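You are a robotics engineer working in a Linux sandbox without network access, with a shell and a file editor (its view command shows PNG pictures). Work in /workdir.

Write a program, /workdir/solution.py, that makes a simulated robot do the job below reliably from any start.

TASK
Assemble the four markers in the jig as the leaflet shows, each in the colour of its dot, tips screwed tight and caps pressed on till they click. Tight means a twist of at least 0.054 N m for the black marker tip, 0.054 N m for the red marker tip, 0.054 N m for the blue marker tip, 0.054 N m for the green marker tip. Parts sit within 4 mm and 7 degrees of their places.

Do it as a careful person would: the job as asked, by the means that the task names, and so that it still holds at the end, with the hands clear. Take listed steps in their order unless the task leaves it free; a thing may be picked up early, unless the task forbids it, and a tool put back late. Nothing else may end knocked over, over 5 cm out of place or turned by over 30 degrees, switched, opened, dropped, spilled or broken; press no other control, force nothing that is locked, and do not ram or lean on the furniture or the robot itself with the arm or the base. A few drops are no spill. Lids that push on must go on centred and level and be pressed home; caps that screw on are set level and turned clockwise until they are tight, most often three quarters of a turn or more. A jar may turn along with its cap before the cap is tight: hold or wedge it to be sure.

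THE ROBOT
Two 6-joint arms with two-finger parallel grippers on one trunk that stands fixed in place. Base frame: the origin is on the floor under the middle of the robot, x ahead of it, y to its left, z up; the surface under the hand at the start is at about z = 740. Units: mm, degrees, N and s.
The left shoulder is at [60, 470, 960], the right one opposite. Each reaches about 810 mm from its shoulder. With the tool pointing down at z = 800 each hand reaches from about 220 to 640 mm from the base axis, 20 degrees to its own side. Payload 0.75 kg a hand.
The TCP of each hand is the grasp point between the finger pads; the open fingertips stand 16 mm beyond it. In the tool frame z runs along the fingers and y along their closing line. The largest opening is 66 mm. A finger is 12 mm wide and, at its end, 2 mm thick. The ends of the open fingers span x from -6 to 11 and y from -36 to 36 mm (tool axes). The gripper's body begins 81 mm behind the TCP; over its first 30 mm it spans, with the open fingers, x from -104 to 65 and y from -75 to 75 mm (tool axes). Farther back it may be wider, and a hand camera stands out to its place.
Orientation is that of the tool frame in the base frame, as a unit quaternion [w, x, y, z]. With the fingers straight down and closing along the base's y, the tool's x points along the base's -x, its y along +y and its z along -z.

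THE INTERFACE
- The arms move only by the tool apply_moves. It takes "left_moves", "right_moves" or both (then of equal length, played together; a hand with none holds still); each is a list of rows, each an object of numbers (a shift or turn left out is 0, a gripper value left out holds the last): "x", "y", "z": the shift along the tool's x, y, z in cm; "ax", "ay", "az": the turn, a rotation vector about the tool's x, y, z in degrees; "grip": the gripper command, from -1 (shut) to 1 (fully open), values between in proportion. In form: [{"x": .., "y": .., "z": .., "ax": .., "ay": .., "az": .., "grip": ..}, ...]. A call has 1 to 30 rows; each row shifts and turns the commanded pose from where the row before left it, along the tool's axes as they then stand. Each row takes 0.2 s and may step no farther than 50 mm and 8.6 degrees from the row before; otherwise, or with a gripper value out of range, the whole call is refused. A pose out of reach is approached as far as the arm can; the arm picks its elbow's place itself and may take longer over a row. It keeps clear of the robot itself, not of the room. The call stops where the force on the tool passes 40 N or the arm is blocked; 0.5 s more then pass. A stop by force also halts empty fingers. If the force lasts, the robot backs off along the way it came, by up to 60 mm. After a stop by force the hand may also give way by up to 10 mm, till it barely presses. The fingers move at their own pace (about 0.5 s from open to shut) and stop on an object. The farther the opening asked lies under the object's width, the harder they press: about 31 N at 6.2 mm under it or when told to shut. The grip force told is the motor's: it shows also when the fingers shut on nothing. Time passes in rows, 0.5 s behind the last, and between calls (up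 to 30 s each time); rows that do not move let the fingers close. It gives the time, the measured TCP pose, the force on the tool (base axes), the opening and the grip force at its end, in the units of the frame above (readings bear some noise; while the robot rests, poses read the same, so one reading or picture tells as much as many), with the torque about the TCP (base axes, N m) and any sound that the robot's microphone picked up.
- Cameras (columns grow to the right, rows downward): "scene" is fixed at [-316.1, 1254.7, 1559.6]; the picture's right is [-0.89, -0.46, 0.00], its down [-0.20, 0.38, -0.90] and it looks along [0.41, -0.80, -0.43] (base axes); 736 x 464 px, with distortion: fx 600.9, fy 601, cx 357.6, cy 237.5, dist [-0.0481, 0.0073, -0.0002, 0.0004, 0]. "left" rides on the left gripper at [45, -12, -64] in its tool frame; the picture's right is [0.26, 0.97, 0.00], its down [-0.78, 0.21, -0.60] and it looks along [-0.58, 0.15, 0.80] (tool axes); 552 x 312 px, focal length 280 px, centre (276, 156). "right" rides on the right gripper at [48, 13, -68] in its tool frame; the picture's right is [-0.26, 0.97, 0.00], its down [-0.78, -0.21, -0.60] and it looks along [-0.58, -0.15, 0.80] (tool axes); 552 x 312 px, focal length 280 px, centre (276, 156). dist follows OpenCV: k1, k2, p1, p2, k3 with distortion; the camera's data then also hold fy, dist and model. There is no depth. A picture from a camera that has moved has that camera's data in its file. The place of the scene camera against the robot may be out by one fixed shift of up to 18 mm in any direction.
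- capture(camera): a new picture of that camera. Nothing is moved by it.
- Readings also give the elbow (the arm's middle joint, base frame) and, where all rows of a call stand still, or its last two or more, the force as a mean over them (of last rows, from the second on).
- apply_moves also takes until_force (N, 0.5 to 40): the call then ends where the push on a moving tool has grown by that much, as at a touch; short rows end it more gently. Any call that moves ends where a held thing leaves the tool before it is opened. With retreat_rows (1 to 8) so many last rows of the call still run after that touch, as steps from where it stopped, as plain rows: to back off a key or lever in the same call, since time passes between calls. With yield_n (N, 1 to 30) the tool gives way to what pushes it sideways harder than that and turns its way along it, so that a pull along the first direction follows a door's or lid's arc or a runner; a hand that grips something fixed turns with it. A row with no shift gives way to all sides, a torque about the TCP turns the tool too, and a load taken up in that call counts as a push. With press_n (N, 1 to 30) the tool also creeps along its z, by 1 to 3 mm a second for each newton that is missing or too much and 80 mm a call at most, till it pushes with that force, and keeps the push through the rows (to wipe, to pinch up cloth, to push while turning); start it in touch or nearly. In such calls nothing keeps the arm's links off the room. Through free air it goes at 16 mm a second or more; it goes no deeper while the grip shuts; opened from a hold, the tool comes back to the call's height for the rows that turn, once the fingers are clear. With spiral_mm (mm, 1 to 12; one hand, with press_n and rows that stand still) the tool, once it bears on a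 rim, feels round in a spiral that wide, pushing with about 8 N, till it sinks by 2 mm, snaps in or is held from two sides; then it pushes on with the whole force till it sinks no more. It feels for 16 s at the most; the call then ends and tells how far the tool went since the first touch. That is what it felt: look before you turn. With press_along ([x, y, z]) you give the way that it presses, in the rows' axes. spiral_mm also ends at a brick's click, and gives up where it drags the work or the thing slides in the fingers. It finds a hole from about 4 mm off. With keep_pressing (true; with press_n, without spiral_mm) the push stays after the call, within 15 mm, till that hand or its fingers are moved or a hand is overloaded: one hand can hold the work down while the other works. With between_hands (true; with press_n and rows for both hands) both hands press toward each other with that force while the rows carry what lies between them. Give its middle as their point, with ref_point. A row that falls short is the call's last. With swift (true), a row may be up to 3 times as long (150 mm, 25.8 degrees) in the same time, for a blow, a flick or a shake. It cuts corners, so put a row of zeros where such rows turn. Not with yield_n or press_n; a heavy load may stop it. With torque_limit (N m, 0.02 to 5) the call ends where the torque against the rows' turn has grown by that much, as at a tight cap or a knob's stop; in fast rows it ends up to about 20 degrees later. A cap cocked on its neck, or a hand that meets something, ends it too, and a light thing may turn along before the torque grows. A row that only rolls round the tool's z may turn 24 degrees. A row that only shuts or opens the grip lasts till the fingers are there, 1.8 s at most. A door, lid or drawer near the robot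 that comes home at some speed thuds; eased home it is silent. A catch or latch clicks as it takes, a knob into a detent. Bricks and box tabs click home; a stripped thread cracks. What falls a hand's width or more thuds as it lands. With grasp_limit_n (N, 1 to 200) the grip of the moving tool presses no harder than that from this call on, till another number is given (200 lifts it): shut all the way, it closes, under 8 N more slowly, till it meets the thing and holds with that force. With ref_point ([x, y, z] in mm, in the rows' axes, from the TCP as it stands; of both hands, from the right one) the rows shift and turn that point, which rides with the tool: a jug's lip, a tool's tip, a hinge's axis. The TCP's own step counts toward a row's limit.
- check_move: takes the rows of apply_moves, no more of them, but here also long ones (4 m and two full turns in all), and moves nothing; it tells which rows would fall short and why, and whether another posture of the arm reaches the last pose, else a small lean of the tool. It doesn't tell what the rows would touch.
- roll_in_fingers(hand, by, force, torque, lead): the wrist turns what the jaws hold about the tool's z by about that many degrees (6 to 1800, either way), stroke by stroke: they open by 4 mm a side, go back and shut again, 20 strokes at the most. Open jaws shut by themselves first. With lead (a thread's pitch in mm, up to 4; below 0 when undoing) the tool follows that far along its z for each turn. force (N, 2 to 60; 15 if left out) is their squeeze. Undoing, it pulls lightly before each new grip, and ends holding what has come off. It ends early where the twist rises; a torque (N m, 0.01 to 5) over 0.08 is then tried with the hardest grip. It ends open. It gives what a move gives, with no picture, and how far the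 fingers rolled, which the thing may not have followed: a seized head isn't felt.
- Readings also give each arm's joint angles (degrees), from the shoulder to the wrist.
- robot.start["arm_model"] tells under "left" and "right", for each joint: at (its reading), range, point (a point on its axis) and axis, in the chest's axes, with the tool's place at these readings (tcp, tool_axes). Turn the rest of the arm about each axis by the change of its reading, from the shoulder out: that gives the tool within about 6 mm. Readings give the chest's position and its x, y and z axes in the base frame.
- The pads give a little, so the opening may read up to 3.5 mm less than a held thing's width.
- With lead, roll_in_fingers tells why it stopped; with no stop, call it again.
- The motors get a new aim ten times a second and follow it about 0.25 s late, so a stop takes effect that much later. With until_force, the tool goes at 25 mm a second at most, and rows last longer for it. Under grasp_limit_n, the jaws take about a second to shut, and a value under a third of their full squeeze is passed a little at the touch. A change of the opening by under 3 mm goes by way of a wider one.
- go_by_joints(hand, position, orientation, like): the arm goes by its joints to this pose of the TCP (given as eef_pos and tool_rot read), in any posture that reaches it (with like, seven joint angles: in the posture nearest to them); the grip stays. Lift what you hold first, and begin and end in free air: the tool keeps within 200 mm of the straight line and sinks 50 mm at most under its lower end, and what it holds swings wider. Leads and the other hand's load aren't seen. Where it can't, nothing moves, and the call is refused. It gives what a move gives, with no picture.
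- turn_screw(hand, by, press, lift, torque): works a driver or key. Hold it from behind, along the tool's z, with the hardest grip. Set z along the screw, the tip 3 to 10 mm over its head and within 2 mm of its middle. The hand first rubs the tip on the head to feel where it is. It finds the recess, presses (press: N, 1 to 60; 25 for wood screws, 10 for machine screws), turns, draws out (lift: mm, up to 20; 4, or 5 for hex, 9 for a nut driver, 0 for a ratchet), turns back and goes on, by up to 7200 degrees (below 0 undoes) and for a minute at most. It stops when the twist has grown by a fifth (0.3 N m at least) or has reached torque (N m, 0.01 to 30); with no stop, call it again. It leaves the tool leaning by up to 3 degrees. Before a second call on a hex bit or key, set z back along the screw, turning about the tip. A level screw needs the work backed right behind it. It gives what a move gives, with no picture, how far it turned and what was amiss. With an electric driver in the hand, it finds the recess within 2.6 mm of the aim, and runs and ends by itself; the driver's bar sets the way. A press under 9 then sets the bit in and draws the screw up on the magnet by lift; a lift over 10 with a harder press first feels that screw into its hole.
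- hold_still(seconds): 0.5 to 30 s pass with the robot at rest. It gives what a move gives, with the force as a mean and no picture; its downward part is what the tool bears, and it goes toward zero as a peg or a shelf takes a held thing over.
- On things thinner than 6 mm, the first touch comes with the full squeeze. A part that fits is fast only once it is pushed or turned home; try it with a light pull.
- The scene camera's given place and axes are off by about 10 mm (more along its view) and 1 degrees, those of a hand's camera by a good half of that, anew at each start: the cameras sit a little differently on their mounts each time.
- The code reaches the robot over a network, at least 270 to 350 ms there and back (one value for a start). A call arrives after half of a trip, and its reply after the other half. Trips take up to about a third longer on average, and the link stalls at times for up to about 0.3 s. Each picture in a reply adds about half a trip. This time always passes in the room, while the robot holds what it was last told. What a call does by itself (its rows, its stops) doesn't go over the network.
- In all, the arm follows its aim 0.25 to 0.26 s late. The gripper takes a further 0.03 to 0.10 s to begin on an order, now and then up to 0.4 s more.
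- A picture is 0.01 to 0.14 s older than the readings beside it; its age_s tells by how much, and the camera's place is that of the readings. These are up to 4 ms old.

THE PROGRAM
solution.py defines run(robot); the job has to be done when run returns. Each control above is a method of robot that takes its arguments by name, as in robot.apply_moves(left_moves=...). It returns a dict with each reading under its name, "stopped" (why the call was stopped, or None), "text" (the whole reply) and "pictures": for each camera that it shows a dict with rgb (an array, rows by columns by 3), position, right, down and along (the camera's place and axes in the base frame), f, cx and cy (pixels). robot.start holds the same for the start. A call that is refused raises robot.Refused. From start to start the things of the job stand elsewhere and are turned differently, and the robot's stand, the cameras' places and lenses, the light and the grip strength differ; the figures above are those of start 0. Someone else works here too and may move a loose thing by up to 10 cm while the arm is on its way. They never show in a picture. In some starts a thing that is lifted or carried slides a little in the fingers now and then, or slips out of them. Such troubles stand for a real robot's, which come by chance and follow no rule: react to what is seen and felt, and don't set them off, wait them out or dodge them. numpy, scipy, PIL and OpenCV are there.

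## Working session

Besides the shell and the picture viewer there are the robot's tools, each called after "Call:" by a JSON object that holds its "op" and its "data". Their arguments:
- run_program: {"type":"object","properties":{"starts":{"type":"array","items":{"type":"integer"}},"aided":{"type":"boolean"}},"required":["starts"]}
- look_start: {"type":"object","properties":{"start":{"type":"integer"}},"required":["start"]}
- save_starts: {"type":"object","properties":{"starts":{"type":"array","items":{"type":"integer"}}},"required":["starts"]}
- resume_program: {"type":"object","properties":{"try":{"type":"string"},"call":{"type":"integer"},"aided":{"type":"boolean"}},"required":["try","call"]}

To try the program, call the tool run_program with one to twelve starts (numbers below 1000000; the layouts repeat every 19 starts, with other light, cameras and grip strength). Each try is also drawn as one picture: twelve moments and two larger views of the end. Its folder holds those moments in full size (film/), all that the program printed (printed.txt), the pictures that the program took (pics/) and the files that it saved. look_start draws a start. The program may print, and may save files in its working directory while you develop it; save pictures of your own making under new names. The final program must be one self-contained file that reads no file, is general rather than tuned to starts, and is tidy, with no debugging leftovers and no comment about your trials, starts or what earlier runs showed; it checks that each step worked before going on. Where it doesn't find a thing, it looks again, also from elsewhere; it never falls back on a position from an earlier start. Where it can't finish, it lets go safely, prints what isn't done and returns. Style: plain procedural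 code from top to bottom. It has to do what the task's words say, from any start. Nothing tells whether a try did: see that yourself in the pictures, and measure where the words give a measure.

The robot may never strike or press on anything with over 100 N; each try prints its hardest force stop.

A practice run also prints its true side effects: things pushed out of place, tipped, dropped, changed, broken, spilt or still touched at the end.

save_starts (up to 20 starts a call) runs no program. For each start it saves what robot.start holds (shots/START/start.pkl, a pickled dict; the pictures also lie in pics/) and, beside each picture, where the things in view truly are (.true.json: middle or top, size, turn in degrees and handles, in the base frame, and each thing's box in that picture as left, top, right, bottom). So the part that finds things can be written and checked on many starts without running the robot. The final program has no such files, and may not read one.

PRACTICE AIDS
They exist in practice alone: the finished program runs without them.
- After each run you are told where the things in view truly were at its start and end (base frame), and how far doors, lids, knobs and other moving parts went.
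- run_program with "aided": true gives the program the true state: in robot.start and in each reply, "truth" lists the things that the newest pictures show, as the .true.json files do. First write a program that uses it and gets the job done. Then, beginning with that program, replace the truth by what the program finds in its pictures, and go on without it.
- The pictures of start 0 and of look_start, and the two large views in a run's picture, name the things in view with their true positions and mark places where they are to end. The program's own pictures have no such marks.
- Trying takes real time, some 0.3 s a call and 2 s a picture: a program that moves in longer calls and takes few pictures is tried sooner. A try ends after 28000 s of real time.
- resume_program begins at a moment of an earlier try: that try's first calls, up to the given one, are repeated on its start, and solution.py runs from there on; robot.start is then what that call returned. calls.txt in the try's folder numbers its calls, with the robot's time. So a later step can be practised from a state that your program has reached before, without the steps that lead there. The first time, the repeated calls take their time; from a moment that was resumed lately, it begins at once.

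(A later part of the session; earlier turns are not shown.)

```bash
cd /workdir; cat src/c_vis.py
```

```text
# ---------------------------------------------------------------- pictures

def camera_pose(picture):
    axes = np.array([picture["right"], picture["down"], picture["along"]]).T
    return np.array(picture["position"], float), Rotation.from_matrix(axes).as_matrix()


def on_the_hand(view):
    """The view with its camera's place given in the tool frame."""
    arm = ARMS[view["hand"]]
    p, R = arm["mount"]
    return dict(view, p=p + arm["calibration"][:3], R=turn(*arm["calibration"][3:6]) @ R)


def place_camera(view):
    """Work out where the camera truly was and which pixels its fingers hide."""
    local = on_the_hand(view)
    p, R = view["tool"] = true_pose(view["hand"], view["q"])
    view["p"], view["R"] = p + R @ local["p"], R @ local["R"]
    free = np.ones(view["rgb"].shape[:2], np.float32)
    for side in (-1, 1):
        corners = (np.vstack([*FINGER_EDGES, FINGER_ROOT]) + [0, view["opening"] / 2, 0]) * [1, side, 1]
        cv2.fillConvexPoly(free, cv2.convexHull(project(local, corners).round().astype(np.int32)), 0)
    view["free"] = cv2.erode(free, np.ones((7, 7)), borderType=cv2.BORDER_CONSTANT, borderValue=0)


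def make_view(hand, picture):
    mount_p, mount_R = ARMS[hand]["mount"]
    p, R = camera_pose(picture)
    R = R @ mount_R.T
    rgb = np.asarray(picture["rgb"], np.float32)
    view = dict(hand=hand, q=inverse(hand, p - R @ mount_p, R), opening=opening(hand), f=picture["f"],
                centre=np.array([picture["cx"], picture["cy"]]) - 0.5, rgb=cv2.GaussianBlur(rgb, (0, 0), 0.7),
                light=cv2.GaussianBlur(((rgb / 255 + 0.055) / 1.055) ** 2.4, (0, 0), 0.7))
    place_camera(view)
    return view


def table_colour(views):
    """The colour that the bare table has in these pictures of one camera."""
    spots = table_grid(20, TABLE, (280, 600), (-480, 480))
    seen = np.vstack([sample(v["rgb"], project(v, spots))[sample(v["free"], project(v, spots)) > 0.9] for v in views])
    return np.median(seen[seen[:, 1] > np.median(seen[:, 1])], axis=0)


def sort_colours(view):
    """Rate each pixel for every paint from 0 to 1, judged against the table's colour."""
    level = (view["rgb"] + 8) / (ARMS[view["hand"]]["table"] + 8)
    red, blue = np.log(level[..., 0] / level[..., 1]), np.log(level[..., 2] / level[..., 1])
    bright = level.max(axis=2)
    warm = red + 0.5 * blue
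    dull = np.minimum(0.24 - abs(warm - 0.02), 0.36 - blue) / 0.1
    like = dict(red=(warm - 0.22) / 0.2, green=(-warm - 0.14) / 0.2, blue=np.minimum(blue - 0.23, 0.5 - warm) / 0.17,
                black=np.minimum((0.52 - bright) / 0.17, dull),
                plain=np.minimum.reduce([(blue - 0.015) / 0.035, dull, (bright - 0.25) / 0.15]),
                wood=np.minimum.reduce([(red - blue - 0.2) / 0.1, dull, (bright - 0.35) / 0.15]),
                table=np.minimum((0.07 - np.hypot(red, blue)) / 0.03, (bright - 0.4) / 0.2))
    view["like"] = {name: np.clip(value, 0, 1).astype(np.float32) for name, value in like.items()}


def project(view, points):
    local = (points - view["p"]) @ view["R"]
    return local[..., :2] / np.maximum(local[..., 2:], 1) * view["f"] + view["centre"]


def sample(image, pixels):
    flat = np.clip(pixels, -5, 5000).reshape(-1, 2).astype(np.float32)
    grid = np.resize(flat, (len(flat) // 1024 + 1, 1024, 2))
    values = cv2.remap(image, grid, None, cv2.INTER_LINEAR, borderMode=cv2.BORDER_REPLICATE)
    return values.reshape(-1, *image.shape[2:])[:len(flat)].reshape(pixels.shape[:-1] + image.shape[2:])


def table_grid(step, z, x_range=(200, 820), y_range=(-720, 720)):
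    x, y = np.meshgrid(np.arange(*x_range, step), np.arange(*y_range, step))
    return np.c_[x.ravel(), y.ravel(), np.full(x.size, z)]


# ---------------------------------------------------------------- finding things

def rate(views, kind, colour, feet, axis=UP):
    """How well a body with its foot at each of these places agrees with the views, 0 to 1."""
    ink, clear, plain = PROBES[kind]
    probes = np.vstack([ink, *clear] + ([plain] if plain else []))
    total, weights = np.zeros(len(feet)), np.zeros(len(feet))
    for view in views:
        across = np.cross(axis, unit(view["p"] - feet - axis * ink[0][2]))
        axes = np.stack(np.broadcast_arrays(unit(across), np.cross(unit(across), axis), axis), axis=1)
        pixels = project(view, feet[:, None] + probes @ axes)
        like = sample(view["like"][colour], pixels)
        score = like[:, :len(ink)].mean(axis=1) ** 2
        score *= (1 - 0.8 * like[:, len(ink):len(ink) + 12].reshape(-1, 4, 3).mean(axis=2)).prod(axis=1)
        if plain:
            score *= 0.2 + 0.8 * sample(view["like"]["plain"], pixels[:, -len(plain):]).mean(axis=1)
        weight = (sample(view["free"], pixels).mean(axis=1) > 0.9) * (0.1 + np.linalg.norm(across, axis=1))
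        total += weight * score
        weights += weight
    return total / (weights + 0.05 * min(len(views), 6))


def best_places(views, kind, colour, feet, axis=UP, count=1):
    """The best of these places for a body, as (rating, foot), no two of them close together."""
    middles = feet + axis * PROBES[kind][0][0][2]
    inked = np.zeros(len(feet), bool)
    for view in views:
        pixels = project(view, middles + PROBES[kind][0][0][1] * unit(np.cross(np.cross(axis, view["p"] - middles), axis)))
        inked |= sample(view["like"][colour] * view["free"], pixels) > 0.5
    feet = np.vstack([feet[:1], feet[inked]])
    ratings = rate(views, kind, colour, feet, axis)
    found = []
    for _ in range(count):
        found.append((ratings.max(), feet[ratings.argmax()]))
        ratings = ratings * (np.linalg.norm(feet - found[-1][1], axis=1) > 20)
    return found


def new_thing(kind, colour, foot, R=np.eye(3)):
    return dict(kind=kind, colour=colour, o=np.array(foot, float), R=R)


def bodies_of(thing):
    """The round bodies that make up a thing."""
    if thing["kind"] != "jig":
        return [thing]
    return [new_thing(kind, colour, thing["o"] + thing["R"] @ [(i - 1.5) * SOCKET_PITCH, y, 0], thing["R"])
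            for kind, y in (("socket", 0), ("dot", DOT_OFFSET)) for i, colour in enumerate(COLOURS)]


def share(views, paint, points):
    """How much each point shows this paint, as a mean over the views that see it."""
    total, weights = 0, 1e-3
    for view in views:
        pixels = project(view, points)
        free = sample(view["free"], pixels)
        total, weights = total + free * sample(view["like"][paint], pixels), weights + free
    return total / weights


def find_jig(views):
    """The jig, from its row of dots and its grey plate; None if it does not show."""
    turns = np.array([turn(0, 0, yaw) for yaw in np.arange(0, 360, 1.0)])
    dots = np.array([[(i - 1.5) * SOCKET_PITCH, DOT_OFFSET, 0] for i in range(4)])
    plate = np.array([(x, y, 16) for x in (-140, -75, 0, 75, 140) for y in (-36, 0, 36)])
    best, jig = 0.15, None
    for dot, colour in list(zip(dots, COLOURS))[1:]:
        for _, foot in best_places(views, "dot", colour, table_grid(3, TABLE), count=3):
            middles = foot - turns @ dot
            rating = np.mean([rate(views, "dot", c, middles + turns @ d) for d, c in zip(dots, COLOURS)], axis=0)
            rating *= share(views, "plain", middles[:, None] + plate @ turns.transpose(0, 2, 1)).mean(axis=1) ** 2
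            if rating.max() > best:
                best, jig = rating.max(), new_thing("jig", None, middles[rating.argmax()], turns[rating.argmax()])
    return jig


# ---------------------------------------------------------------- measuring by edges

def paints_seen(view, bodies, pixels):
    """Cast a ray through each pixel: the paint that it meets first, and on which body."""
    rays = np.c_[(pixels - view["centre"]) / view["f"], np.ones(len(pixels))] @ view["R"].T
    nearest, paint, owner = np.full(len(rays), np.inf), np.full(len(rays), AIR), np.full(len(rays), -1)
    for index, body in enumerate(bodies):
        eye, d = (view["p"] - body["o"]) @ body["R"], rays @ body["R"] + 1e-9
        dd, de, ee = (d[:, :2] ** 2).sum(axis=1), d[:, :2] @ eye[:2], eye[:2] @ eye[:2]
        profile = PROFILE[body["kind"]]
        for (z0, r0, surface), (z1, r1, _) in zip(profile, profile[1:]):
            if z0 == z1:
                t = (z0 - eye[2]) / d[:, 2]
                squared = dd * t * t + 2 * de * t + ee
                hits = [(t, (squared - r0 ** 2) * (squared - r1 ** 2) <= 0)]
            else:
                slope = (r1 - r0) / (z1 - z0)
                r = r0 + slope * (eye[2] - z0)
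                a, b = dd - (slope * d[:, 2]) ** 2, de - r * slope * d[:, 2]
                root = np.sqrt(np.maximum(b * b - a * (ee - r * r), 0))
                hits = [(t, (root > 0) & (abs(eye[2] + t * d[:, 2] - (z0 + z1) / 2) <= abs(z1 - z0) / 2))
                        for t in ((-b - root) / a, (-b + root) / a)]
            for t, hit in hits:
                hit &= (t > 0) & (t < nearest)
                nearest[hit], paint[hit], owner[hit] = t[hit], surface, index
    return paint, owner


def outline(view, body):
    """Points on a body's rings and flanks, each with the way that the line runs there."""
    eye = (view["p"] - body["o"]) @ body["R"]
    profile = PROFILE[body["kind"]]
    points, ways = [], []
    for (z0, r0, _), (z1, r1, _) in zip(profile, profile[1:]):
        a = np.linspace(0, 2 * np.pi, int(r0 * 4), endpoint=False)
        points.append(np.c_[r0 * np.cos(a), r0 * np.sin(a), z0 + 0 * a])
        ways.append(np.c_[-np.sin(a), np.cos(a), 0 * a])
        grazing = (r0 + (r1 - r0) / max(z1 - z0, 1) * (eye[2] - z0)) / (np.hypot(*eye[:2]) + 1e-9)
        if z1 > z0 + 2 and abs(grazing) < 1:
            for a in np.arctan2(eye[1], eye[0]) + np.array([-1, 1]) * np.arccos(grazing):
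                ends = [np.array([r * np.cos(a), r * np.sin(a), z]) for z, r in ((z0, r0), (z1, r1))]
                points.append(np.linspace(*ends, int((z1 - z0) / 2) + 3)[1:-1])
                ways.append(np.tile(unit(ends[1] - ends[0]), (len(points[-1]), 1)))
    return np.vstack(points) @ body["R"].T + body["o"], np.vstack(ways) @ body["R"].T


def pixel_gradient(view, points, normals):
    """How many pixels each point moves along its normal for a mm along each axis."""
    local = (points - view["p"]) @ view["R"]
    along = -(normals * local[:, :2]).sum(axis=1) / local[:, 2]
    return (np.c_[normals, along] * view["f"] / local[:, 2:]) @ view["R"].T


def nearest_step(view, pixels, normals, reach, rise):
    """Along each normal, the offset of the likeliest edge and its weight; rise rates the step."""
    t = np.arange(-reach - 2, reach + 2.01, 0.5)
    lines = pixels[:, None] + t[:, None] * normals[:, None]
    light = sample(view["light"], lines)
    steep = np.linalg.norm(light[:, 6:-2] - light[:, 2:-6], axis=2)
    level = rise(lines)
    rating = np.clip(level[:, 8:] - level[:, :-8], 0, 1) * sample(view["free"], lines[:, 4:-4])
    before, here, after = steep[:, :-2], steep[:, 1:-1], steep[:, 2:]
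    rating, t = rating[:, 1:-1] * ((here >= before) & (here > after)), t[5:-5]
    best = np.arange(len(pixels)), np.argmax(rating * here ** 0.25 * np.exp(-0.5 * (t / reach) ** 2), axis=1)
    nudge = np.clip(0.5 * (before - after)[best] / ((before - 2 * here + after)[best] - 1e-9), -1, 1)
    return t[best[1]] + 0.5 * nudge, np.where(rating[best] > 0.25, rating[best], 0)


def measure_edges(view, thing, others, reach):
    """Where a thing's visible edges lie in a view: points, gradients, offsets and weights."""
    own = bodies_of(thing)
    bodies = own + [body for other in others for body in bodies_of(other)]
    points, ways = (np.vstack(column) for column in zip(*[outline(view, body) for body in own]))
    pixels = project(view, points)
    normals = unit(project(view, points + 0.1 * ways) - pixels)[:, ::-1] * [1, -1]
    shown = (sample(view["free"], pixels) > 0.9) & (points[:, 2] > thing.get("hidden_below", 0))
    points, pixels, normals = points[shown], pixels[shown], normals[shown]
    beside = np.vstack([pixels + step * normals for step in (-2, -0.2, 0.2, 2)])
    paint, owner = (seen.reshape(4, -1) for seen in paints_seen(view, bodies, beside))
    clean = (paint[0] == paint[1]) & (paint[1] != paint[2]) & (paint[2] == paint[3])
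    clean &= ((owner[1:3] >= 0) & (owner[1:3] < len(own))).any(axis=0)
    points, pixels, normals, paint, owner = points[clean], pixels[clean], normals[clean], paint[1:3, clean], owner[1:3, clean]
    colour = np.array([body["colour"] for body in bodies])[owner]

    def rise(lines):
        shade = np.array([0, 0, 2, 0, -2])[paint]
        brightness = np.log(sample(view["rgb"], lines).mean(axis=2) + 8) / 0.3
        level = np.sign(shade[1] - shade[0])[:, None] * brightness
        bare = (paint == AIR).any(axis=0) & (thing["kind"] != "jig")
        level[bare] = np.sign(shade[1] - shade[0])[bare, None] * sample(view["like"]["plain"], lines[bare])
        level[(paint == INK).any(axis=0)] = 0
        for name in COLOURS:
            inked = ((paint == INK) & (colour == name)).astype(float)
            like = sample(view["like"][name], lines) / 0.4 if name != "black" else -brightness
            level += (inked[1] - inked[0])[:, None] * like
        return level

    return (points, pixel_gradient(view, points, normals), *nearest_step(view, pixels, normals, reach, rise))


def motion_gradient(points, gradient, pivot):
    """Gradient for a shift (mm) and a turn (degrees) about the pivot."""
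    return np.c_[gradient, np.radians(np.cross(points - pivot, gradient))]


def robust_step(J, offsets, weights, scale, spread, strayed):
    """Least squares that shrugs off outliers and is drawn back by how far it has strayed."""
    step = np.zeros(J.shape[1])
    pull = (4 * scale / np.maximum(spread, 1e-3)) ** 2
    for _ in range(6):
        w = weights / (1 + ((offsets - J @ step) / scale) ** 2) ** 1.5
        step = np.linalg.solve(J.T @ (w[:, None] * J) + np.diag(pull), J.T @ (w * offsets) - pull * strayed)
    return step


def shift_thing(thing, step, pivot):
    thing["o"] = pivot + step[:3] + turn(*step[3:]) @ (thing["o"] - pivot)
    thing["R"] = turn(*step[3:]) @ thing["R"]


def point_on(thing, height):
    return thing["o"] + height * thing["R"][:, 2]


def refine(views, thing, others, spread, reaches=(4, 2, 1, 0.6)):
    """A copy of the thing moved onto its edges, and the share of its outline that fits there."""
    thing, strayed = dict(thing), np.zeros(6)
    for reach in reaches:
        pivot = point_on(thing, GRIP.get(thing["kind"], 0))
        pixels = max(2, round(reach * views[-1]["f"] / np.linalg.norm(pivot - views[-1]["p"])))
        edges = [measure_edges(view, thing, others, pixels) for view in views]
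        points, gradient, offsets, weights = (np.concatenate(column) for column in zip(*edges))
        J = motion_gradient(points, gradient, pivot)
        step = robust_step(J, offsets, weights, pixels / 3, np.array(spread), strayed)
        shift_thing(thing, step, pivot)
        strayed += step
    return thing, np.sum((weights > 0) & (abs(offsets - J @ step) < 1.2)) / (len(points) + 8)


# ---------------------------------------------------------------- calibration

def finger_lines(local):
    """Points on the fingers' edges, their pixels and the normals that lead off the fingers."""
    points, normals = [], []
    for side in (-1, 1):
        for ends, count in zip((FINGER_EDGES + [0, local["opening"] / 2, 0]) * [1, side, 1], (25, 8, 25)):
            points.append(ends[0] + np.linspace(0.12, 0.9, count)[:, None] * (ends[1] - ends[0]))
            way = unit(np.diff(project(local, ends), axis=0)[0])
            normals.append(np.tile(side * way[::-1] * [-1, 1], (count, 1)))
    return np.vstack(points), project(local, np.vstack(points)), np.vstack(normals)


def finger_view(views):
    """One picture of a hand's fingers with the room washed out, and a first fit of the mount."""
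    arm = ARMS[views[0]["hand"]]
    view = dict(views[0], **{key: np.percentile([v[key] for v in views], 75, axis=0).astype(np.float32)
                             for key in ("rgb", "light")})
    view["room"] = np.clip((view["rgb"].mean(axis=2) / arm["table"].mean() - 0.25) / 0.3, 0, 1)
    for blur in (20, 10, 4):
        room = cv2.GaussianBlur(view["room"], (0, 0), blur)

        def misfit(shift):
            _, pixels, normals = finger_lines(dict(view, p=arm["mount"][0] + shift, R=arm["mount"][1]))
            return (sample(room, pixels - blur * normals) - sample(room, pixels + blur * normals)).sum()

        first = arm["calibration"][:3] + np.vstack([np.zeros(3), 3 * np.eye(3)])
        arm["calibration"][:3] = minimize(misfit, first[0], method="Nelder-Mead",
                                          options=dict(initial_simplex=first, xatol=0.1, fatol=0.1)).x
    return view


def adjust_all(views, finger_views, things, measure, scale):
    """One step that moves the arms' calibration and the things to fit all views."""
    columns = {"left": 0, "right": 15}
    blocks = []
    for view in finger_views:
        local = on_the_hand(view)
        points, pixels, normals = finger_lines(local)
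        local["free"] = np.ones_like(view["room"])
        offsets, weights = nearest_step(local, pixels, normals, 6, lambda lines: 2 * sample(view["room"], lines))
        J = np.zeros((len(points), 30 + 6 * len(things)))
        J[:, columns[view["hand"]]:][:, :6] = -motion_gradient(points, pixel_gradient(local, points, normals), local["p"])
        blocks.append((J, offsets, weights))
    for view in views:
        calibration = ARMS[view["hand"]]["calibration"]
        effect = np.zeros((6, 15))
        for k in range(15):
            calibration[k] += 0.01
            p, R = true_pose(view["hand"], view["q"])
            local = on_the_hand(view)
            effect[:3, k] = (p + R @ local["p"] - view["p"]) / 0.01
            effect[3:, k] = Rotation.from_matrix(R @ local["R"] @ view["R"].T).as_rotvec(degrees=True) / 0.01
            calibration[k] -= 0.01
        for index, thing in enumerate(things):
            points, gradient, offsets, weights = measure(view, thing)
            J = np.zeros((len(points), 30 + 6 * len(things)))
            J[:, columns[view["hand"]]:][:, :15] = -motion_gradient(points, gradient, view["p"]) @ effect
            J[:, 30 + 6 * index:][:, :6] = motion_gradient(points, gradient, thing["o"])
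            blocks.append((J, offsets, weights))
    J, offsets, weights = (np.concatenate(column) for column in zip(*blocks))
    spread = np.r_[CALIBRATION_SPREAD, CALIBRATION_SPREAD, np.tile([300, 300, 0, 0, 0, 20], len(things))]
    strayed = np.r_[ARMS["left"]["calibration"], ARMS["right"]["calibration"], np.zeros(6 * len(things))]
    step = robust_step(J, offsets, weights, scale, spread * max(1, scale / 1.5), strayed)
    for hand, first in columns.items():
        ARMS[hand]["calibration"] += step[first:first + 15]
    for thing, motion in zip(things, step[30:].reshape(-1, 6)):
        shift_thing(thing, motion, thing["o"])
    for view in views:
        place_camera(view)


def resting_height(kind):
    return TABLE + RACK_FLOOR * (kind == "core")


def calibrate_roughly(views, finger_views):
    """Tie the views together by the coloured parts and dots that each shows on its own."""
    marks = []
    for kind in PARTS + ("dot",):
        for colour in COLOURS[1:]:
            found = [(view, *best_places([view], kind, colour, table_grid(4, resting_height(kind)))[0]) for view in views]
            found = [(view, rating, foot) for view, rating, foot in found if rating > 0.45]
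            if len(found) > 1:
                feet = np.array([foot for _, _, foot in found])
                support = np.exp(-np.linalg.norm(feet[:, None] - feet, axis=2) / 30) @ [rating ** 2 for _, rating, _ in found]
                mark = new_thing(kind, colour, feet[support.argmax()] + UP * PROBES[kind][0][0][2])
                mark["pixels"] = {id(view): (project(view, foot + UP * PROBES[kind][0][0][2]), rating) for view, rating, foot in found}
                marks.append(mark)

    def measure(view, mark):
        pixel, rating = mark["pixels"].get(id(view), (project(view, mark["o"]), 0))
        points = np.array([mark["o"]] * 2)
        return points, pixel_gradient(view, points, np.eye(2)), pixel - project(view, mark["o"]), np.full(2, 10 * rating)

    for scale in (30, 20, 12, 8, 5, 3, 2):
        adjust_all(views, finger_views, marks, measure, scale)


def calibrate_finely(views, finger_views):
    things = list(THINGS.values())
    for reach in (5, 4, 3, 2):
        def measure(view, thing):
            return measure_edges(view, thing, neighbours(thing), reach)

        adjust_all(views, finger_views, things, measure, reach / 3)


def neighbours(thing):
    """The things near enough to hide some of this one."""
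    return [other for other in THINGS.values() if (other["kind"], other["colour"]) != (thing["kind"], thing["colour"])
            and not other.get("lost") and np.linalg.norm(other["o"] - thing["o"]) < (220 if "jig" in (thing["kind"], other["kind"]) else 130)]
```

```bash
cd /workdir; cat src/d_move.py src/e_look.py
```

```text
# ---------------------------------------------------------------- room to move

def points_of(thing):
    """Points all over a thing's outside."""
    points = []
    for body in bodies_of(thing):
        length, radius = LENGTH[body["kind"]], RADIUS[body["kind"]]
        shell = [(radius * np.cos(a), radius * np.sin(a), z)
                 for a in np.arange(8) * np.pi / 4 for z in np.linspace(length, 0, length // 10)]
        points.append(body["o"] + shell @ body["R"].T)
    if thing["kind"] == "jig":
        points.append(thing["o"] + table_grid(7.5, 16, (-150, 151), (-45, 46)) @ thing["R"].T)
    return np.vstack(points)


def obstacles(*spared):
    """All that stands on the table but for the spared things, and the robot's own platform."""
    points = [points_of(thing) for thing in THINGS.values()
              if not thing.get("lost") and all(thing is not other for other in spared)]
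    return cKDTree(np.vstack(points + [NOW["racks"], NOW["leaflet"], table_grid(15, 834, (100, 161))]))


def gripper_balls(p, R, width, held=None):
    """Middles and radii of the balls that fill the gripper and the part that it holds."""
    fingers = FINGER_BALLS + [0, width / 2, 0, 0]
    balls = [fingers, fingers * [1, -1, 1, 1], BODY_BALLS]
    if held:
        radius = RADIUS[held["kind"]]
        balls += [np.r_[point_on(held, z), radius] for z in np.linspace(radius, LENGTH[held["kind"]] - radius, 5)]
    balls = np.vstack(balls)
    return p + balls[:, :3] @ R.T, balls[:, 3]


def clearance(room, p, R, width, held=None):
    middles, radii = gripper_balls(p, R, width, held)
    over_table = np.where(radii < 8, 99, middles[:, 2] - TABLE)
    return (np.minimum(room.query(middles)[0], over_table) - radii).min()


def reachable(hand, p, R):
    q = joints_for(hand, p, R)
    return np.all((q > LOWEST_JOINTS + JOINT_MARGIN) & (q < HIGHEST_JOINTS - JOINT_MARGIN))


def within_reach(hand, p, R):
    """The place drawn toward the shoulder as far as the arm needs."""
    wrist = p - HAND * R[:, 2] - ARMS[hand]["shoulder"] - ARMS[hand]["calibration"][12:]
    excess = np.hypot(*wrist[:2]) - np.sqrt(598 ** 2 - wrist[2] ** 2)
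    return p - max(excess, 0) * unit(wrist * [1, 1, 0])


# ---------------------------------------------------------------- moving

def send(hand, rows):
    """Play rows; False where the robot stopped on the way."""
    for first in range(0, len(rows), 30):
        reading = NOW["reading"] = NOW["robot"].apply_moves(**{hand + "_moves": rows[first:first + 30]})
        NOW["heard"] += str(reading.get("heard", ""))
        if reading["stopped"] or any("out of reach" in name for name in reading):
            ARMS[hand]["aim"] = read_pose(hand)
            return False
    return True


def command(hand, aims):
    """Turn aims for the joints into rows and play them."""
    rows = []
    for q in aims:
        p0, R0 = ARMS[hand]["aim"]
        allowed = np.clip(q, LOWEST_JOINTS, HIGHEST_JOINTS)
        allowed[1] -= (allowed[2] - q[2]) / 2
        p, R = ARMS[hand]["aim"] = forward(hand, allowed)
        spin = Rotation.from_matrix(R0.T @ R).as_rotvec(degrees=True)
        only_rolls = np.allclose(np.r_[p - p0, spin[:2]], 0, atol=1e-6)
        count = int(max(np.linalg.norm(p - p0) / 48, np.linalg.norm(spin) / (23 if only_rolls else 8.4))) + 1
        for i in range(count):
            row = np.r_[(p - p0) @ R0 @ turn(*spin * i / count) / 10, spin] / count
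            rows.append(dict(zip(("x", "y", "z", "ax", "ay", "az"), row.round(5).tolist())))
    return send(hand, rows)


def set_jaws(hand, width):
    return send(hand, [{"grip": float(np.clip(width / 33 - 1, -1, 1))}])


def aim_for(hand, q, way, push):
    """The aim that brings the soft joints to q while they turn this way and the pads push down."""
    arm = ARMS[hand]
    lean = np.sin(np.radians(q[1])) * np.eye(6)[1]
    aim = q + arm["bias"] - 1.4 * lean + (arm["friction"] + 0.65 * lean) * way
    if push:
        heights = [(p + R @ PAD)[2] for p, R in (forward(hand, q + step) for step in 0.01 * np.eye(7, 6))]
        levers = (np.array(heights[:6]) - heights[6]) / np.radians(0.01) / 1000
        aim -= np.degrees(push * levers / STIFFNESS)
    return aim


def follow(hand, path, free=True):
    """Lead the joints along a path; in free air, learn from where they come to rest."""
    ways = np.clip(np.diff([joints(hand), *path], axis=0) * min(len(path), 4) / 0.15, -1, 1)
    aims = [aim_for(hand, q, way, 0) for q, way in zip(path, ways)]
    if not command(hand, aims + [aims[-1]] * 2 + [aim_for(hand, path[-1], 0, 0)]):
        return False
    if free:
        miss = np.clip(path[-1] - joints(hand), -1, 1) * abs(ways[-1])
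        ARMS[hand]["bias"] = np.clip(ARMS[hand]["bias"] + 0.5 * miss, -3, 3)
        ARMS[hand]["friction"] = np.maximum(ARMS[hand]["friction"] + 0.08 * miss * ways[-1], 0)
    return True


def glide(hand, p, R, pace=15, free=True):
    """Go straight to a true pose, so many mm a row."""
    p0, R0 = tool(hand)
    spin = Rotation.from_matrix(R @ R0.T).as_rotvec(degrees=True)
    count = int(max(np.linalg.norm(p - p0) / pace, np.linalg.norm(spin) / 7)) + 1
    shares = np.arange(1, count + 1) / count
    return follow(hand, [joints_for(hand, p0 + (p - p0) * s, turn(*spin * s) @ R0) for s in shares], free)


def settle(hand, p, R, point=PAD, tolerance=1.0):
    """Go to a pose and correct until this point of the tool is where it should be."""
    for _ in range(10):
        here, axes = tool(hand)
        miss = here + axes @ point - p - R @ point
        if np.hypot(*miss[:2]) < tolerance and abs(miss[2]) < 1.8:
            break
        if not glide(hand, p, R):
            return False
        tolerance *= 1.07
    return True


def travel(hand, p, R):
    """Go to a pose by a way that leads over everything on the table and keeps off the leaflet."""
    held = ARMS[hand]["held"]
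    floor = 20 + max([TABLE + 95] + [point_on(part, LENGTH[part["kind"]])[2]
                                     for part in THINGS.values() if part.get("fitted")])
    leaflet = cKDTree(NOW["leaflet"])
    (p0, R0), q0, q1 = tool(hand), joints(hand), joints_for(hand, p, R)
    wrist0, wrist1 = p0 - HAND * R0[:, 2], p - HAND * R[:, 2]
    stops = [q0]
    for s in np.linspace(0, 1, int(max(np.linalg.norm(p - p0) / 40, abs(q1 - q0).max() / 15)) + 2):
        shoulder_to_elbow = joints_for(hand, wrist0 + s * (wrist1 - wrist0) + HAND * R[:, 2], R)[:3]
        here, axes = true_pose(hand, np.r_[shoulder_to_elbow, q0[3:] + s * (q1 - q0)[3:]])
        middles, radii = gripper_balls(here, axes, opening(hand), held)
        here = within_reach(hand, here + UP * max(0, floor - (middles[:, 2] - radii).min()), axes)
        for _ in range(20):
            if 0 < s < 1 and clearance(leaflet, here, axes, opening(hand), held) < 25:
                here = here - [10, 0, 0]
        stops.append(joints_for(hand, here, axes))
    stops = np.array(stops + [q1])
    poses = [forward(hand, q) for q in stops]
    rows = np.cumsum([0] + [max(np.linalg.norm(b[0] - a[0]) / 30, Rotation.from_matrix(b[1] @ a[1].T).magnitude() * 8)
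                            for a, b in zip(poses, poses[1:])])
    times = np.r_[min(0.4, rows[-1]), np.arange(1.2, rows[-1] - 1.0, 1.0), np.maximum(rows[-1] - [0.6, 0.2, 0], 0.4)]
    return follow(hand, np.array([np.interp(times, rows, column) for column in stops.T]).T)


def park(hand):
    p, R = np.array([280.0, 460 * SIDE[hand], 1050]), tool_axes(0, 0)
    if np.linalg.norm(tool(hand)[0] - p) > 40:
        travel(hand, p, R)


def other_hand(hand):
    return "left" if hand == "right" else "right"


# ---------------------------------------------------------------- looking around

def look(hand):
    view = ARMS[hand]["view"] = make_view(hand, NOW["robot"].capture(camera=hand)["pictures"][hand])
    if "table" in ARMS[hand]:
        sort_colours(view)
    return view


def look_from(hand, x, y, z, heading, tilt):
    """A view from a pose that is given for the left hand and mirrored for the right one."""
    park(other_hand(hand))
    travel(hand, np.array([x, y * SIDE[hand], z], float), tool_axes(heading * SIDE[hand], tilt))
    return look(hand)


def find_leaflet(views):
    """Points on the leaflet, which leans back from a straight foot line beyond the bare table."""
    grid = table_grid(5, TABLE, (400, 1000), (-600, 600))
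    plain, bare = (share(views, paint, grid).reshape(240, 120).astype(np.float32) for paint in ("plain", "table"))
    feet = table_grid(6, TABLE, (520, 800), (-300, 300))
    along = np.linspace(-200, 200, 11)
    probes = [(plain, [(x, y, 0) for x in (7, 14) for y in along]),
              (1 - bare, [(x, y, 0) for x in (60, 120) for y in along[2:-2]]),
              (bare, [(-8, y, 0) for y in along] + [(0, y, 0) for y in (-235, -222, 222, 235)])]
    best, foot, R = 0, None, None
    for axes in (turn(0, 0, yaw) for yaw in range(-30, 31, 2)):
        rating = np.prod([sample(image, ((feet[:, None] + points @ axes.T)[..., :2] - [400, -600]) / 5).mean(axis=1)
                          for image, points in probes], axis=0)
        if rating.max() >= best:
            best, foot, R = rating.max(), feet[rating.argmax()], axes
    return foot + table_grid(12, 0, (0, 320), (-216, 217)) @ (R @ turn(0, -60, 0)).T


def find_racks(views):
    grid = table_grid(6, TABLE + RACK_TOP, (230, 800), (-660, 660))
    return grid[share(views, "wood", grid) > 0.5]


def find_bare_table(views):
    """Spots near the middle that have bare table all around."""
    spots = table_grid(15, TABLE, (260, 600), (-400, 401))
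    around = spots[:, None] + table_grid(20, 0, (-20, 21), (-20, 21))
    return spots[share(views, "table", around).min(axis=1) > 0.4]


def survey():
    """Look over the table with both hands, calibrate them on what they see and find everything."""
    views, finger_views = [], []
    for hand, arm in ARMS.items():
        set_jaws(hand, 66)
        own = [look_from(hand, *pose) for pose in SURVEY_POSES]
        arm["table"] = table_colour(own)
        finger_views.append(finger_view(own))
        for view in own:
            place_camera(view)
            sort_colours(view)
        views += own
    calibrate_roughly(views, finger_views)
    THINGS["jig", None] = find_jig(views)
    for kind in PARTS:
        for colour in COLOURS:
            rating, foot = best_places(views, kind, colour, table_grid(3, resting_height(kind)))[0]
            THINGS[kind, colour] = dict(new_thing(kind, colour, foot), lost=rating < 0.25,
                                        hidden_below=(TABLE + RACK_TOP + 4) * (kind == "core"))
    calibrate_finely(views, finger_views)
    NOW.update(leaflet=find_leaflet(views), racks=find_racks(views), bare=find_bare_table(views))


def wake(robot):
    NOW.update(robot=robot, reading=robot.start, heard="", leaflet=np.zeros((0, 3)))
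    THINGS.clear()
    for hand, arm in ARMS.items():
        p, R = read_pose(hand)
        camera_p, camera_R = camera_pose(robot.start["pictures"][hand])
        arm.clear()
        arm.update(shoulder=np.array(robot.start["chest position"]) + [60, 470 * SIDE[hand], 0],
                   mount=((camera_p - p) @ R, R.T @ camera_R), calibration=np.zeros(15), aim=(p, R),
                   bias=np.zeros(6), friction=np.array([0.17, 0.8, 0.3, 0.13, 0.25, 0.17]), held=None)
```

```bash
cd /workdir; cat src/f_plan.py src/g_do.py src/z_dev.py; cat dev/build.sh
```

```text
# ---------------------------------------------------------------- planning

def seat_of(kind, colour):
    jig = THINGS["jig", None]
    return jig["o"] + jig["R"] @ [(COLOURS.index(colour) - 1.5) * SOCKET_PITCH, 0, SEAT[kind]]


def marker(colour):
    """The parts that are in this colour's socket."""
    return [THINGS[kind, colour] for kind in PARTS if THINGS[kind, colour].get("fitted")]


def jaw_width(kind):
    return 2 * RADIUS[kind] + 16


def best_stance(hand, room, point, headings, tilt, width, rise):
    """The best way to have the pads at a point with this tilt, as (cost, tool axes)."""
    best = np.inf, None
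    for heading in headings:
        R = tool_axes(heading, tilt)
        p = point - R @ PAD
        if all(reachable(hand, p + shift, R) for shift in (0, rise * UP, -HOVER * R[:, 2])):
            gap = min(clearance(room, p - back * R[:, 2], R, width) for back in (0, HOVER / 2, HOVER))
            q = joints_for(hand, p, R)
            cost = np.sum(np.square([tilt / 12, max(0, 16 - gap) / 4, max(0, 40 - q[2]) / 10, q[3] / 50, q[5] / 90]))
            if gap > 2 and cost < best[0]:
                best = cost, R
    return best


def plan_carry(part, foot, rise):
    """How to take a part and stand it on its foot at a place: (cost, hand, axes there, axes here)."""
    axis, width = part["R"][:, 2], jaw_width(part["kind"])
    lean, bearing = angle_between(axis, UP), np.degrees(np.arctan2(axis[1], axis[0]))
    holds = [(ALL_ROUND, 0)] if lean < 8 else [([bearing], lean), ([bearing + 180], -lean)]
    room = obstacles(THINGS[part["kind"], part["colour"]], *marker(part["colour"]))
    best = np.inf, None, None, None
    for hand in ARMS:
        for tilt in sorted(range(-55, 56, 5), key=abs):
            for headings, swing in holds:
                if abs(tilt + swing) <= 70 and (tilt ** 2 + (tilt + swing) ** 2) / 144 < best[0]:
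                    take = best_stance(hand, room, point_on(part, GRIP[part["kind"]]), headings, tilt, width, 35)
                    if take[0] < best[0]:
                        put = best_stance(hand, room, foot + UP * GRIP[part["kind"]], ALL_ROUND, tilt + swing, width, rise)
                        if take[0] + put[0] < best[0]:
                            best = take[0] + put[0], hand, take[1], put[1]
    return best


def free_spots(part):
    """Places on the bare table with room around them and near both arms, the best first."""
    spots = NOW["bare"]
    room = obstacles(part).query(spots + 20 * UP)[0]
    farthest = np.max([np.linalg.norm((spots - arm["shoulder"])[:, :2], axis=1) for arm in ARMS.values()], axis=0)
    order = np.argsort(np.maximum(farthest, 560) / 2 - np.minimum(room, 70))
    return spots[order[room[order] > 30]]


def plan_move(part):
    """The next carry of a part as (hand, axes there, axes here, spot); no spot means into the jig."""
    kind = part["kind"]
    seat = seat_of(kind, part["colour"]), MOUTH[kind] - SEAT[kind] + 22
    cost, *direct = plan_carry(part, *seat)
    for spot in free_spots(part)[:12] if cost > 18 else []:
        first, *carry = plan_carry(part, spot, 35)
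        if first + 12 < cost and first + 12 + plan_carry(dict(part, o=spot, R=np.eye(3)), *seat)[0] < cost:
            return *carry, spot
    return *direct, None


def stroke_pose(centre, heading, tilt):
    R = tool_axes(heading, tilt)
    return centre - R @ (PAD * [tilt > 0, 1, 1]), R


def plan_strokes(tip):
    """The hand, the tilt and the falling headings for the longest clockwise strokes round a tip."""
    room, centre = obstacles(*marker(tip["colour"])), point_on(tip, GRIP["tip"])
    best = np.inf, None, None, None
    for hand, arm in ARMS.items():
        outward = centre - arm["shoulder"]
        for tilt in range(0, 66, 5):
            run, last = [], None
            for heading in np.degrees(np.arctan2(outward[1], outward[0])) - np.arange(-155, 156, 5):
                p, R = stroke_pose(centre, heading, tilt)
                q = joints_for(hand, p, R)
                good = reachable(hand, p, R) and q[2] > 26 and clearance(room, p, R, jaw_width("tip")) > 8
                run = (run if run and abs(q - last).max() < 20 else []) + [heading] if good else []
                last = q
                if len(run) > 3 and 220 / len(run) + tilt / 6 < best[0]:
                    best = 220 / len(run) + tilt / 6, hand, tilt, run
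    return best


# ---------------------------------------------------------------- keeping track

def carried(hand):
    """The held part in the base frame, as a list of one or none."""
    held, (p, R) = ARMS[hand]["held"], tool(hand)
    return [dict(held, o=p + R @ held["o"], R=R @ held["R"])] if held else []


def sight(view, thing, rise=1.5):
    """Correct a thing's place from a view; False where it is not about there."""
    spread = [10, 10, rise, 0, 0, 5]
    found, quality = refine([view], thing, neighbours(thing) + carried(view["hand"]), spread)
    if quality > 0.4:
        thing.update(found)
    return quality > 0.4


def holds(hand, kind):
    return abs(opening(hand) - 2 * RADIUS[kind] + 1.2) < 3


def sight_held(view):
    """Correct how the held part lies in the fingers; False where it does not show there."""
    arm = ARMS[view["hand"]]
    found, quality = refine([on_the_hand(view)], arm["held"], [], [2, 0.5, 3, 1, 5, 0.5], (3, 1.5, 0.8, 0.6))
    if quality > 0.3:
        arm["held"] = found
    return quality > 0.3


def find_again(part):
    raise RuntimeError("lost")


# ---------------------------------------------------------------- handling

def pick(hand, part, R):
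    """Take a part with the tool turned so; False where that came to nothing."""
    kind = part["kind"]
    park(other_hand(hand))
    set_jaws(hand, jaw_width(kind))
    travel(hand, point_on(part, GRIP[kind]) - R @ PAD - HOVER * R[:, 2], R)
    for tolerance in (1.5, 1.0):
        if not sight(look(hand), part):
            part["lost"] = True
            return False
        if not settle(hand, point_on(part, GRIP[kind]) - R @ PAD, R, PAD, tolerance):
            return False
    set_jaws(hand, 0)
    if not holds(hand, kind):
        set_jaws(hand, jaw_width(kind))
        return False
    p, R = tool(hand)
    axis = part["R"][:, 2] @ R
    held = new_thing(kind, part["colour"], (part["o"] - p) @ R * [1, 0, 1], turn(0, np.degrees(np.arctan2(axis[0], axis[2])), 0))
    ARMS[hand]["held"] = held
    part.update(lost=True, hidden_below=0)
    return glide(hand, p + 35 * UP, R, 8) and holds(hand, kind)


def holding_pose(hand, R, foot):
    """The tool pose near these axes that has the held part upright with its foot at a place."""
    held = ARMS[hand]["held"]
    axis = R @ held["R"][:, 2]
    R = turn(*unit(np.cross(axis, UP)) * angle_between(axis, UP)) @ R
    return foot - R @ held["o"], R


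def viewpoint(hand, p, R, mouth):
    """A place near p from which the camera sees the mouth past the fingers and the held part."""
    view, held, room = dict(ARMS[hand]["view"], opening=opening(hand)), ARMS[hand]["held"], obstacles()
    place_camera(view)
    view = on_the_hand(view)
    ring = mouth + [(19 * np.cos(a), 19 * np.sin(a), 0) for a in np.arange(12) * np.pi / 6]
    places = p + np.vstack([table_grid(10, z, (-150, 151), (-150, 151)) for z in (0, 25, 50)])
    pixels = project(view, (ring - places[:, None]) @ R).reshape(-1, 2)
    seen = (sample(view["free"], pixels) > 0.9) & (paints_seen(view, [held], pixels)[0] == AIR)
    for place in places[np.argsort(np.linalg.norm(places - p, axis=1) - 300 * seen.reshape(-1, 12).mean(axis=1))]:
        if reachable(hand, place, R) and clearance(room, place, R, opening(hand), held) > 15:
            return place
    return p


def let_go(hand, part):
    """Open, take the part to stand where it was held and draw back."""
    part.update(o=carried(hand)[0]["o"], R=np.eye(3), lost=False)
    ARMS[hand]["held"] = None
    set_jaws(hand, jaw_width(part["kind"]))
    p, R = tool(hand)
    glide(hand, within_reach(hand, p - HOVER * R[:, 2], R), R, 12)


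def set_down(hand, part, R, spot):
    """Stand the held part on the table."""
    travel(hand, *holding_pose(hand, R, spot + 30 * UP))
    if holds(hand, part["kind"]):
        sight_held(look(hand))
        p, R = holding_pose(hand, R, spot)
        settle(hand, p + 5 * UP, R, PAD, 3)
        glide(hand, p - 2 * UP, R, 3, free=False)
        let_go(hand, part)
        part["o"][2] = TABLE


def insert(hand, part, R):
    """Put the held part into or onto its marker."""
    kind, colour = part["kind"], part["colour"]
    base = THINGS[{"barrel": ("jig", None), "cap": ("tip", colour)}.get(kind, ("barrel", colour))]

    def mouth():
        foot = seat_of(kind, colour) if kind == "barrel" else base["o"]
        return foot + UP * (MOUTH[kind] - SEAT.get(base["kind"], SEAT["barrel"]))

    for attempt in range(6):
        p, R = holding_pose(hand, R, mouth() + 22 * UP)
        travel(hand, viewpoint(hand, p, R, mouth()), R)
        if not holds(hand, kind):
            return
        view = look(hand)
        sight_held(view)
        if not sight(view, base):
            raise RuntimeError("base lost")
        p, R = holding_pose(hand, R, mouth())
        glide(hand, p + 18 * UP, R, 10)
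        settle(hand, p + 4 * UP, R, ARMS[hand]["held"]["o"], 0.5)
        look(hand)
        glide(hand, p - 7 * UP, R, 3, free=False)
        if tool(hand)[0][2] > p[2] - 3.5:
            glide(hand, p + 18 * UP, R, 8)
            continue
        NOW["heard"] = ""
        depth = MOUTH[kind] - SEAT[kind] - {"barrel": 2, "core": 11, "tip": 2, "cap": 0}[kind]
        glide(hand, p - depth * UP, R, 4, free=False)
        if kind == "cap":
            q = joints_for(hand, p - depth * UP, R)
            for push in (10, 16, 24):
                command(hand, [aim_for(hand, q, 0, push * s) for s in (0.3, 0.6, 1, 1, 1, 0.5, 0)])
                if "snap" in NOW["heard"]:
                    break
        let_go(hand, part)
        part.update(fitted=True, o=mouth() + UP * (SEAT[kind] - MOUTH[kind] + 4 * (kind == "tip")))
        if not sight(look(hand), part):
            part.update(fitted=False, lost=True)
        return
    raise RuntimeError("will not go in")


def stroke(hand, path, push):
    """Grip the tip, turn it along the path while pushing down and let go; the twist at the end."""
    set_jaws(hand, 0)
    twist = None
    if holds(hand, "tip"):
        ways = np.clip(np.diff(path, axis=0) / 0.05, -1, 1).round(3)
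        aims = [aim_for(hand, path[0], 0, push * s) for s in (0.4, 0.8, 1)]
        if command(hand, aims + [aim_for(hand, q, way, push) for q, way in zip(path[1:], ways)]):
            along = read_pose(hand)[1][:, 2]
            twist = np.dot(NOW["reading"][hand + "_moment"], along) / along[2]
            command(hand, [aim_for(hand, path[-1], 0, push * s) for s in (0.5, 0)])
    set_jaws(hand, 34)
    return twist


def screw(tip):
    _, hand, tilt, headings = plan_strokes(tip)
    if hand is None:
        raise RuntimeError("no strokes")
    headings = np.linspace(headings[0], headings[-1], int((headings[0] - headings[-1]) / (8 if tilt else 18)) + 2)
    park(other_hand(hand))
    set_jaws(hand, jaw_width("tip"))
    p, R = stroke_pose(point_on(tip, GRIP["tip"]), headings[0], tilt)
    travel(hand, within_reach(hand, p - HOVER * R[:, 2], R), R)
    sight(look(hand), tip)
    settle(hand, *stroke_pose(point_on(tip, GRIP["tip"]), headings[0], tilt), PAD, 2)
    turned = 0
    while turned < 1400:
        sight(look(hand), tip)
        poses = [stroke_pose(point_on(tip, GRIP["tip"]), heading, tilt) for heading in headings]
        settle(hand, *poses[0])
        path = [joints_for(hand, *pose) for pose in poses]
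        stroke(hand, path, 12 if turned < 900 else 25)
        follow(hand, path[-2::-1])
        turned += headings[0] - headings[-1]
    p, R = tool(hand)
    glide(hand, within_reach(hand, p - HOVER * R[:, 2], R), R, 12)
    sight(look(hand), tip)


def fit(part):
    """Bring a part to its place in the jig."""
    for _ in range(8):
        if part["lost"]:
            find_again(part)
        hand, take, put, spot = plan_move(part)
        if hand is None:
            raise RuntimeError("out of reach")
        if pick(hand, part, take):
            if spot is None:
                insert(hand, part, put)
            else:
                set_down(hand, part, put, spot)
        ARMS[hand]["held"] = None
        if part.get("fitted"):
            return
    raise RuntimeError("too many tries")


def run(robot):
    wake(robot)
    survey()
    for kind in PARTS:
        for colour in COLOURS:
            fit(THINGS[kind, colour])
            if kind == "tip":
                screw(THINGS[kind, colour])
    for hand in ARMS:
        park(hand)


# ================================================================ development log (not in the final file)
import pickle, sys, copy, traceback, time, types
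LOG = []; OUT = []; TR = {}; DEV = dict(n=0, rel={})
def fmt(x):
    if isinstance(x, dict): return f"{x.get('colour')}-{x['kind']}" if 'kind' in x else 'view'
    if isinstance(x, np.ndarray):
        if x.shape == (3, 3): return f"<h{np.degrees(np.arctan2(-x[0,1], x[1,1])):.0f} t{angle_between(-x[:,2], UP):.0f}>"
        return '[' + ' '.join(f'{v:.1f}' for v in x.ravel()[:8]) + ']'
    if isinstance(x, (tuple, list)): return '(' + ' '.join(fmt(v) for v in (x if len(x) < 6 else [x[0], x[-1]])) + ')'
    return f'{x:.3g}' if isinstance(x, float) else str(x)
def say(*a):
    OUT.append(f"{DEV['n']:4d} {NOW['reading']['clock']:6.1f} " + ' '.join(fmt(x) for x in a))
def tru(thing):
    t = TR.get((thing['kind'], thing['colour']))
    return f"T{'' if t['n'] == DEV['n'] else '(old)'} {[int(v) for v in t['centre'][:2]]} z{t['foot_top_z'][0]:.0f} y{t['yaw']:.0f} t{t['tilt']:.0f}" if t else ''
def wrap_robot(robot):
    def call(name):
        def f(**kw):
            r = getattr(robot, name)(**kw); DEV['n'] += 1
            for th in r.get('truth', []):
                n = th['name'].split(); TR[n[-1], n[0] if len(n) > 2 else None] = dict(th, n=DEV['n'])
            LOG.append((name, DEV['n'], {k: v for k, v in r.items() if k != 'pictures'}))
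            odd = {k: v for k, v in r.items() if k not in robot.start and 'joints allow' not in k and 'mean force' not in k and k not in ('truth', 'taken')}
            if r.get('stopped') or odd: say('!!', r.get('stopped'), str(odd)[:200])
            return r
        return f
    return types.SimpleNamespace(start=robot.start, Refused=robot.Refused, **{n: call(n) for n in ('apply_moves', 'capture', 'hold_still', 'check_move')})
def trace(name, before=None, after=None):
    if name not in globals(): return
    f = globals()[name]
    def g(*a, **k):
        s = before(*a, **k) if before else None
        r = f(*a, **k)
        if after: after(r, s, *a, **k)
        return r
    globals()[name] = g
def state():
    return copy.deepcopy(({h: {k: v for k, v in a.items() if k != 'view'} for h, a in ARMS.items()}, THINGS, {k: v for k, v in NOW.items() if k != 'robot'}))
def slim(v): return {k: x for k, x in v.items() if k not in ('rgb', 'light', 'like', 'free', 'room')}
def after_look(r, s, hand): r['n'] = DEV['n']; LOG.append(('view', DEV['n'], slim(r), copy.deepcopy(THINGS), copy.deepcopy(ARMS[hand]['held'])))
def after_refine(r, s, views, thing, others, spread, *a):
    LOG.append(('refine', DEV['n'], [slim(v) for v in views], copy.deepcopy(thing), copy.deepcopy(others), spread, a, copy.deepcopy(r))); DEV['q'] = r[1]
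def after_sight(r, s, view, thing, *a, **k):
    rel = ''
    b, t = TR.get(('barrel', thing['colour'])), TR.get(('tip', thing['colour']))
    if thing['kind'] == 'tip' and thing.get('fitted') and b and t and b['n'] == t['n'] == DEV['n']: rel = f"rel {(b['yaw'] - t['yaw']) % 360:.0f} barrel y{b['yaw']:.0f} z{b['foot_top_z'][0]:.0f}"
    say('  sight', thing, bool(r), f"q{DEV['q']:.2f}", thing['o'], 'd', thing['o'] - s, tru(thing), rel)
def pitch(h): return np.degrees(np.arctan2(h['R'][0, 2], -h['R'][2, 2]))
def after_held(r, s, view):
    h = ARMS[view['hand']]['held']; say('  held', h, bool(r), f"q{DEV['q']:.2f}", h['o'], 'd', h['o'] - s['o'], f'dpitch {pitch(h) - pitch(s):.1f}', 'mid', point_on(carried(view['hand'])[0], LENGTH[h['kind']] / 2), tru(h))
def after_follow(r, s, hand, path, free=True, *a, **k): LOG.append(('follow', DEV['n'], hand, s, np.array(path), joints(hand), free, r))
def after_settle(r, s, hand, p, R, point=PAD, tol=1.0):
    a, b = tool(hand); say('  settle', DEV['n'] - s, a + b @ point - p - R @ point)
def after_glide(r, s, hand, p, R, pace=15, free=True):
    if not free: say('  touch', tool(hand)[0] - p, 'F', np.array(NOW['reading'][hand + '_ft_force']))
def after_command(r, s, hand, aims, *a, **k): LOG.append(('command', DEV['n'], hand, aims[-1], joints(hand)))
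def after_stroke(r, s, hand, path, push, *a):
    rd = [x for x in LOG if x[0] == 'apply_moves'][-3][2]; c = [x for x in LOG if x[0] == 'command'][-2]
    LOG.append(('stroke', DEV['n'], hand, np.array(path), push, rd, c, r))
    (a, A), (b, B) = true_pose(hand, c[4]), true_pose(hand, path[-1])
    say('  stroke', push, 'twist', r, 'F', np.array(rd[hand + '_ft_force']), 'off', a - b, 'dq', c[4] - path[-1], 'w', rd[hand + '_grip_width'], rd[hand + '_grip_force'])
trace('look', None, after_look); trace('refine', None, after_refine)
trace('sight', lambda v, t, *a, **k: t['o'].copy(), after_sight)
trace('sight_held', lambda v: dict(ARMS[v['hand']]['held']), after_held)
trace('follow', lambda h, *a, **k: (joints(h), ARMS[h]['bias'].copy(), ARMS[h]['friction'].copy()), after_follow)
trace('settle', lambda *a, **k: DEV['n'], after_settle); trace('glide', None, after_glide); trace('command', None, after_command)
trace('stroke', None, after_stroke)
for _n in ('plan_move', 'plan_strokes', 'pick', 'find_again', 'find_jig_again'):
    trace(_n, None, lambda r, s, *a, _n=_n, **k: say(' ' + _n, *a, '->', r))
for _n in ('insert', 'set_down'):
    trace(_n, lambda *a, _n=_n, **k: say(' ' + _n, *a))
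for _n in ('fit', 'screw'):
    trace(_n, lambda part, _n=_n: (say(_n.upper(), part), LOG.append(('state', DEV['n'], state()))))
_run = run
def run(robot):
    LOG.append(('start', 0, {k: v for k, v in robot.start.items() if k != 'pictures'})); t0 = time.process_time()
    try:
        _run(wrap_robot(robot))
    except BaseException:
        OUT.append(traceback.format_exc()); print(OUT[-1].splitlines()[-1])
    finally:
        OUT.append(f'cpu {time.process_time() - t0:.0f}')
        LOG.append(('state', DEV['n'], state()))
        open('out.txt', 'w').write('\n'.join(OUT) + '\n'); pickle.dump(LOG, open('log.pkl', 'wb'))
# build.sh [final] : concatenates the sources into solution.py
cd /workdir
if [ "$1" = final ]; then cat src/[a-x]_*.py > solution.py; else cat src/[a-x]_*.py $1 src/z_dev.py > solution.py; fi
python3 -m py_compile solution.py && wc -l solution.py
```

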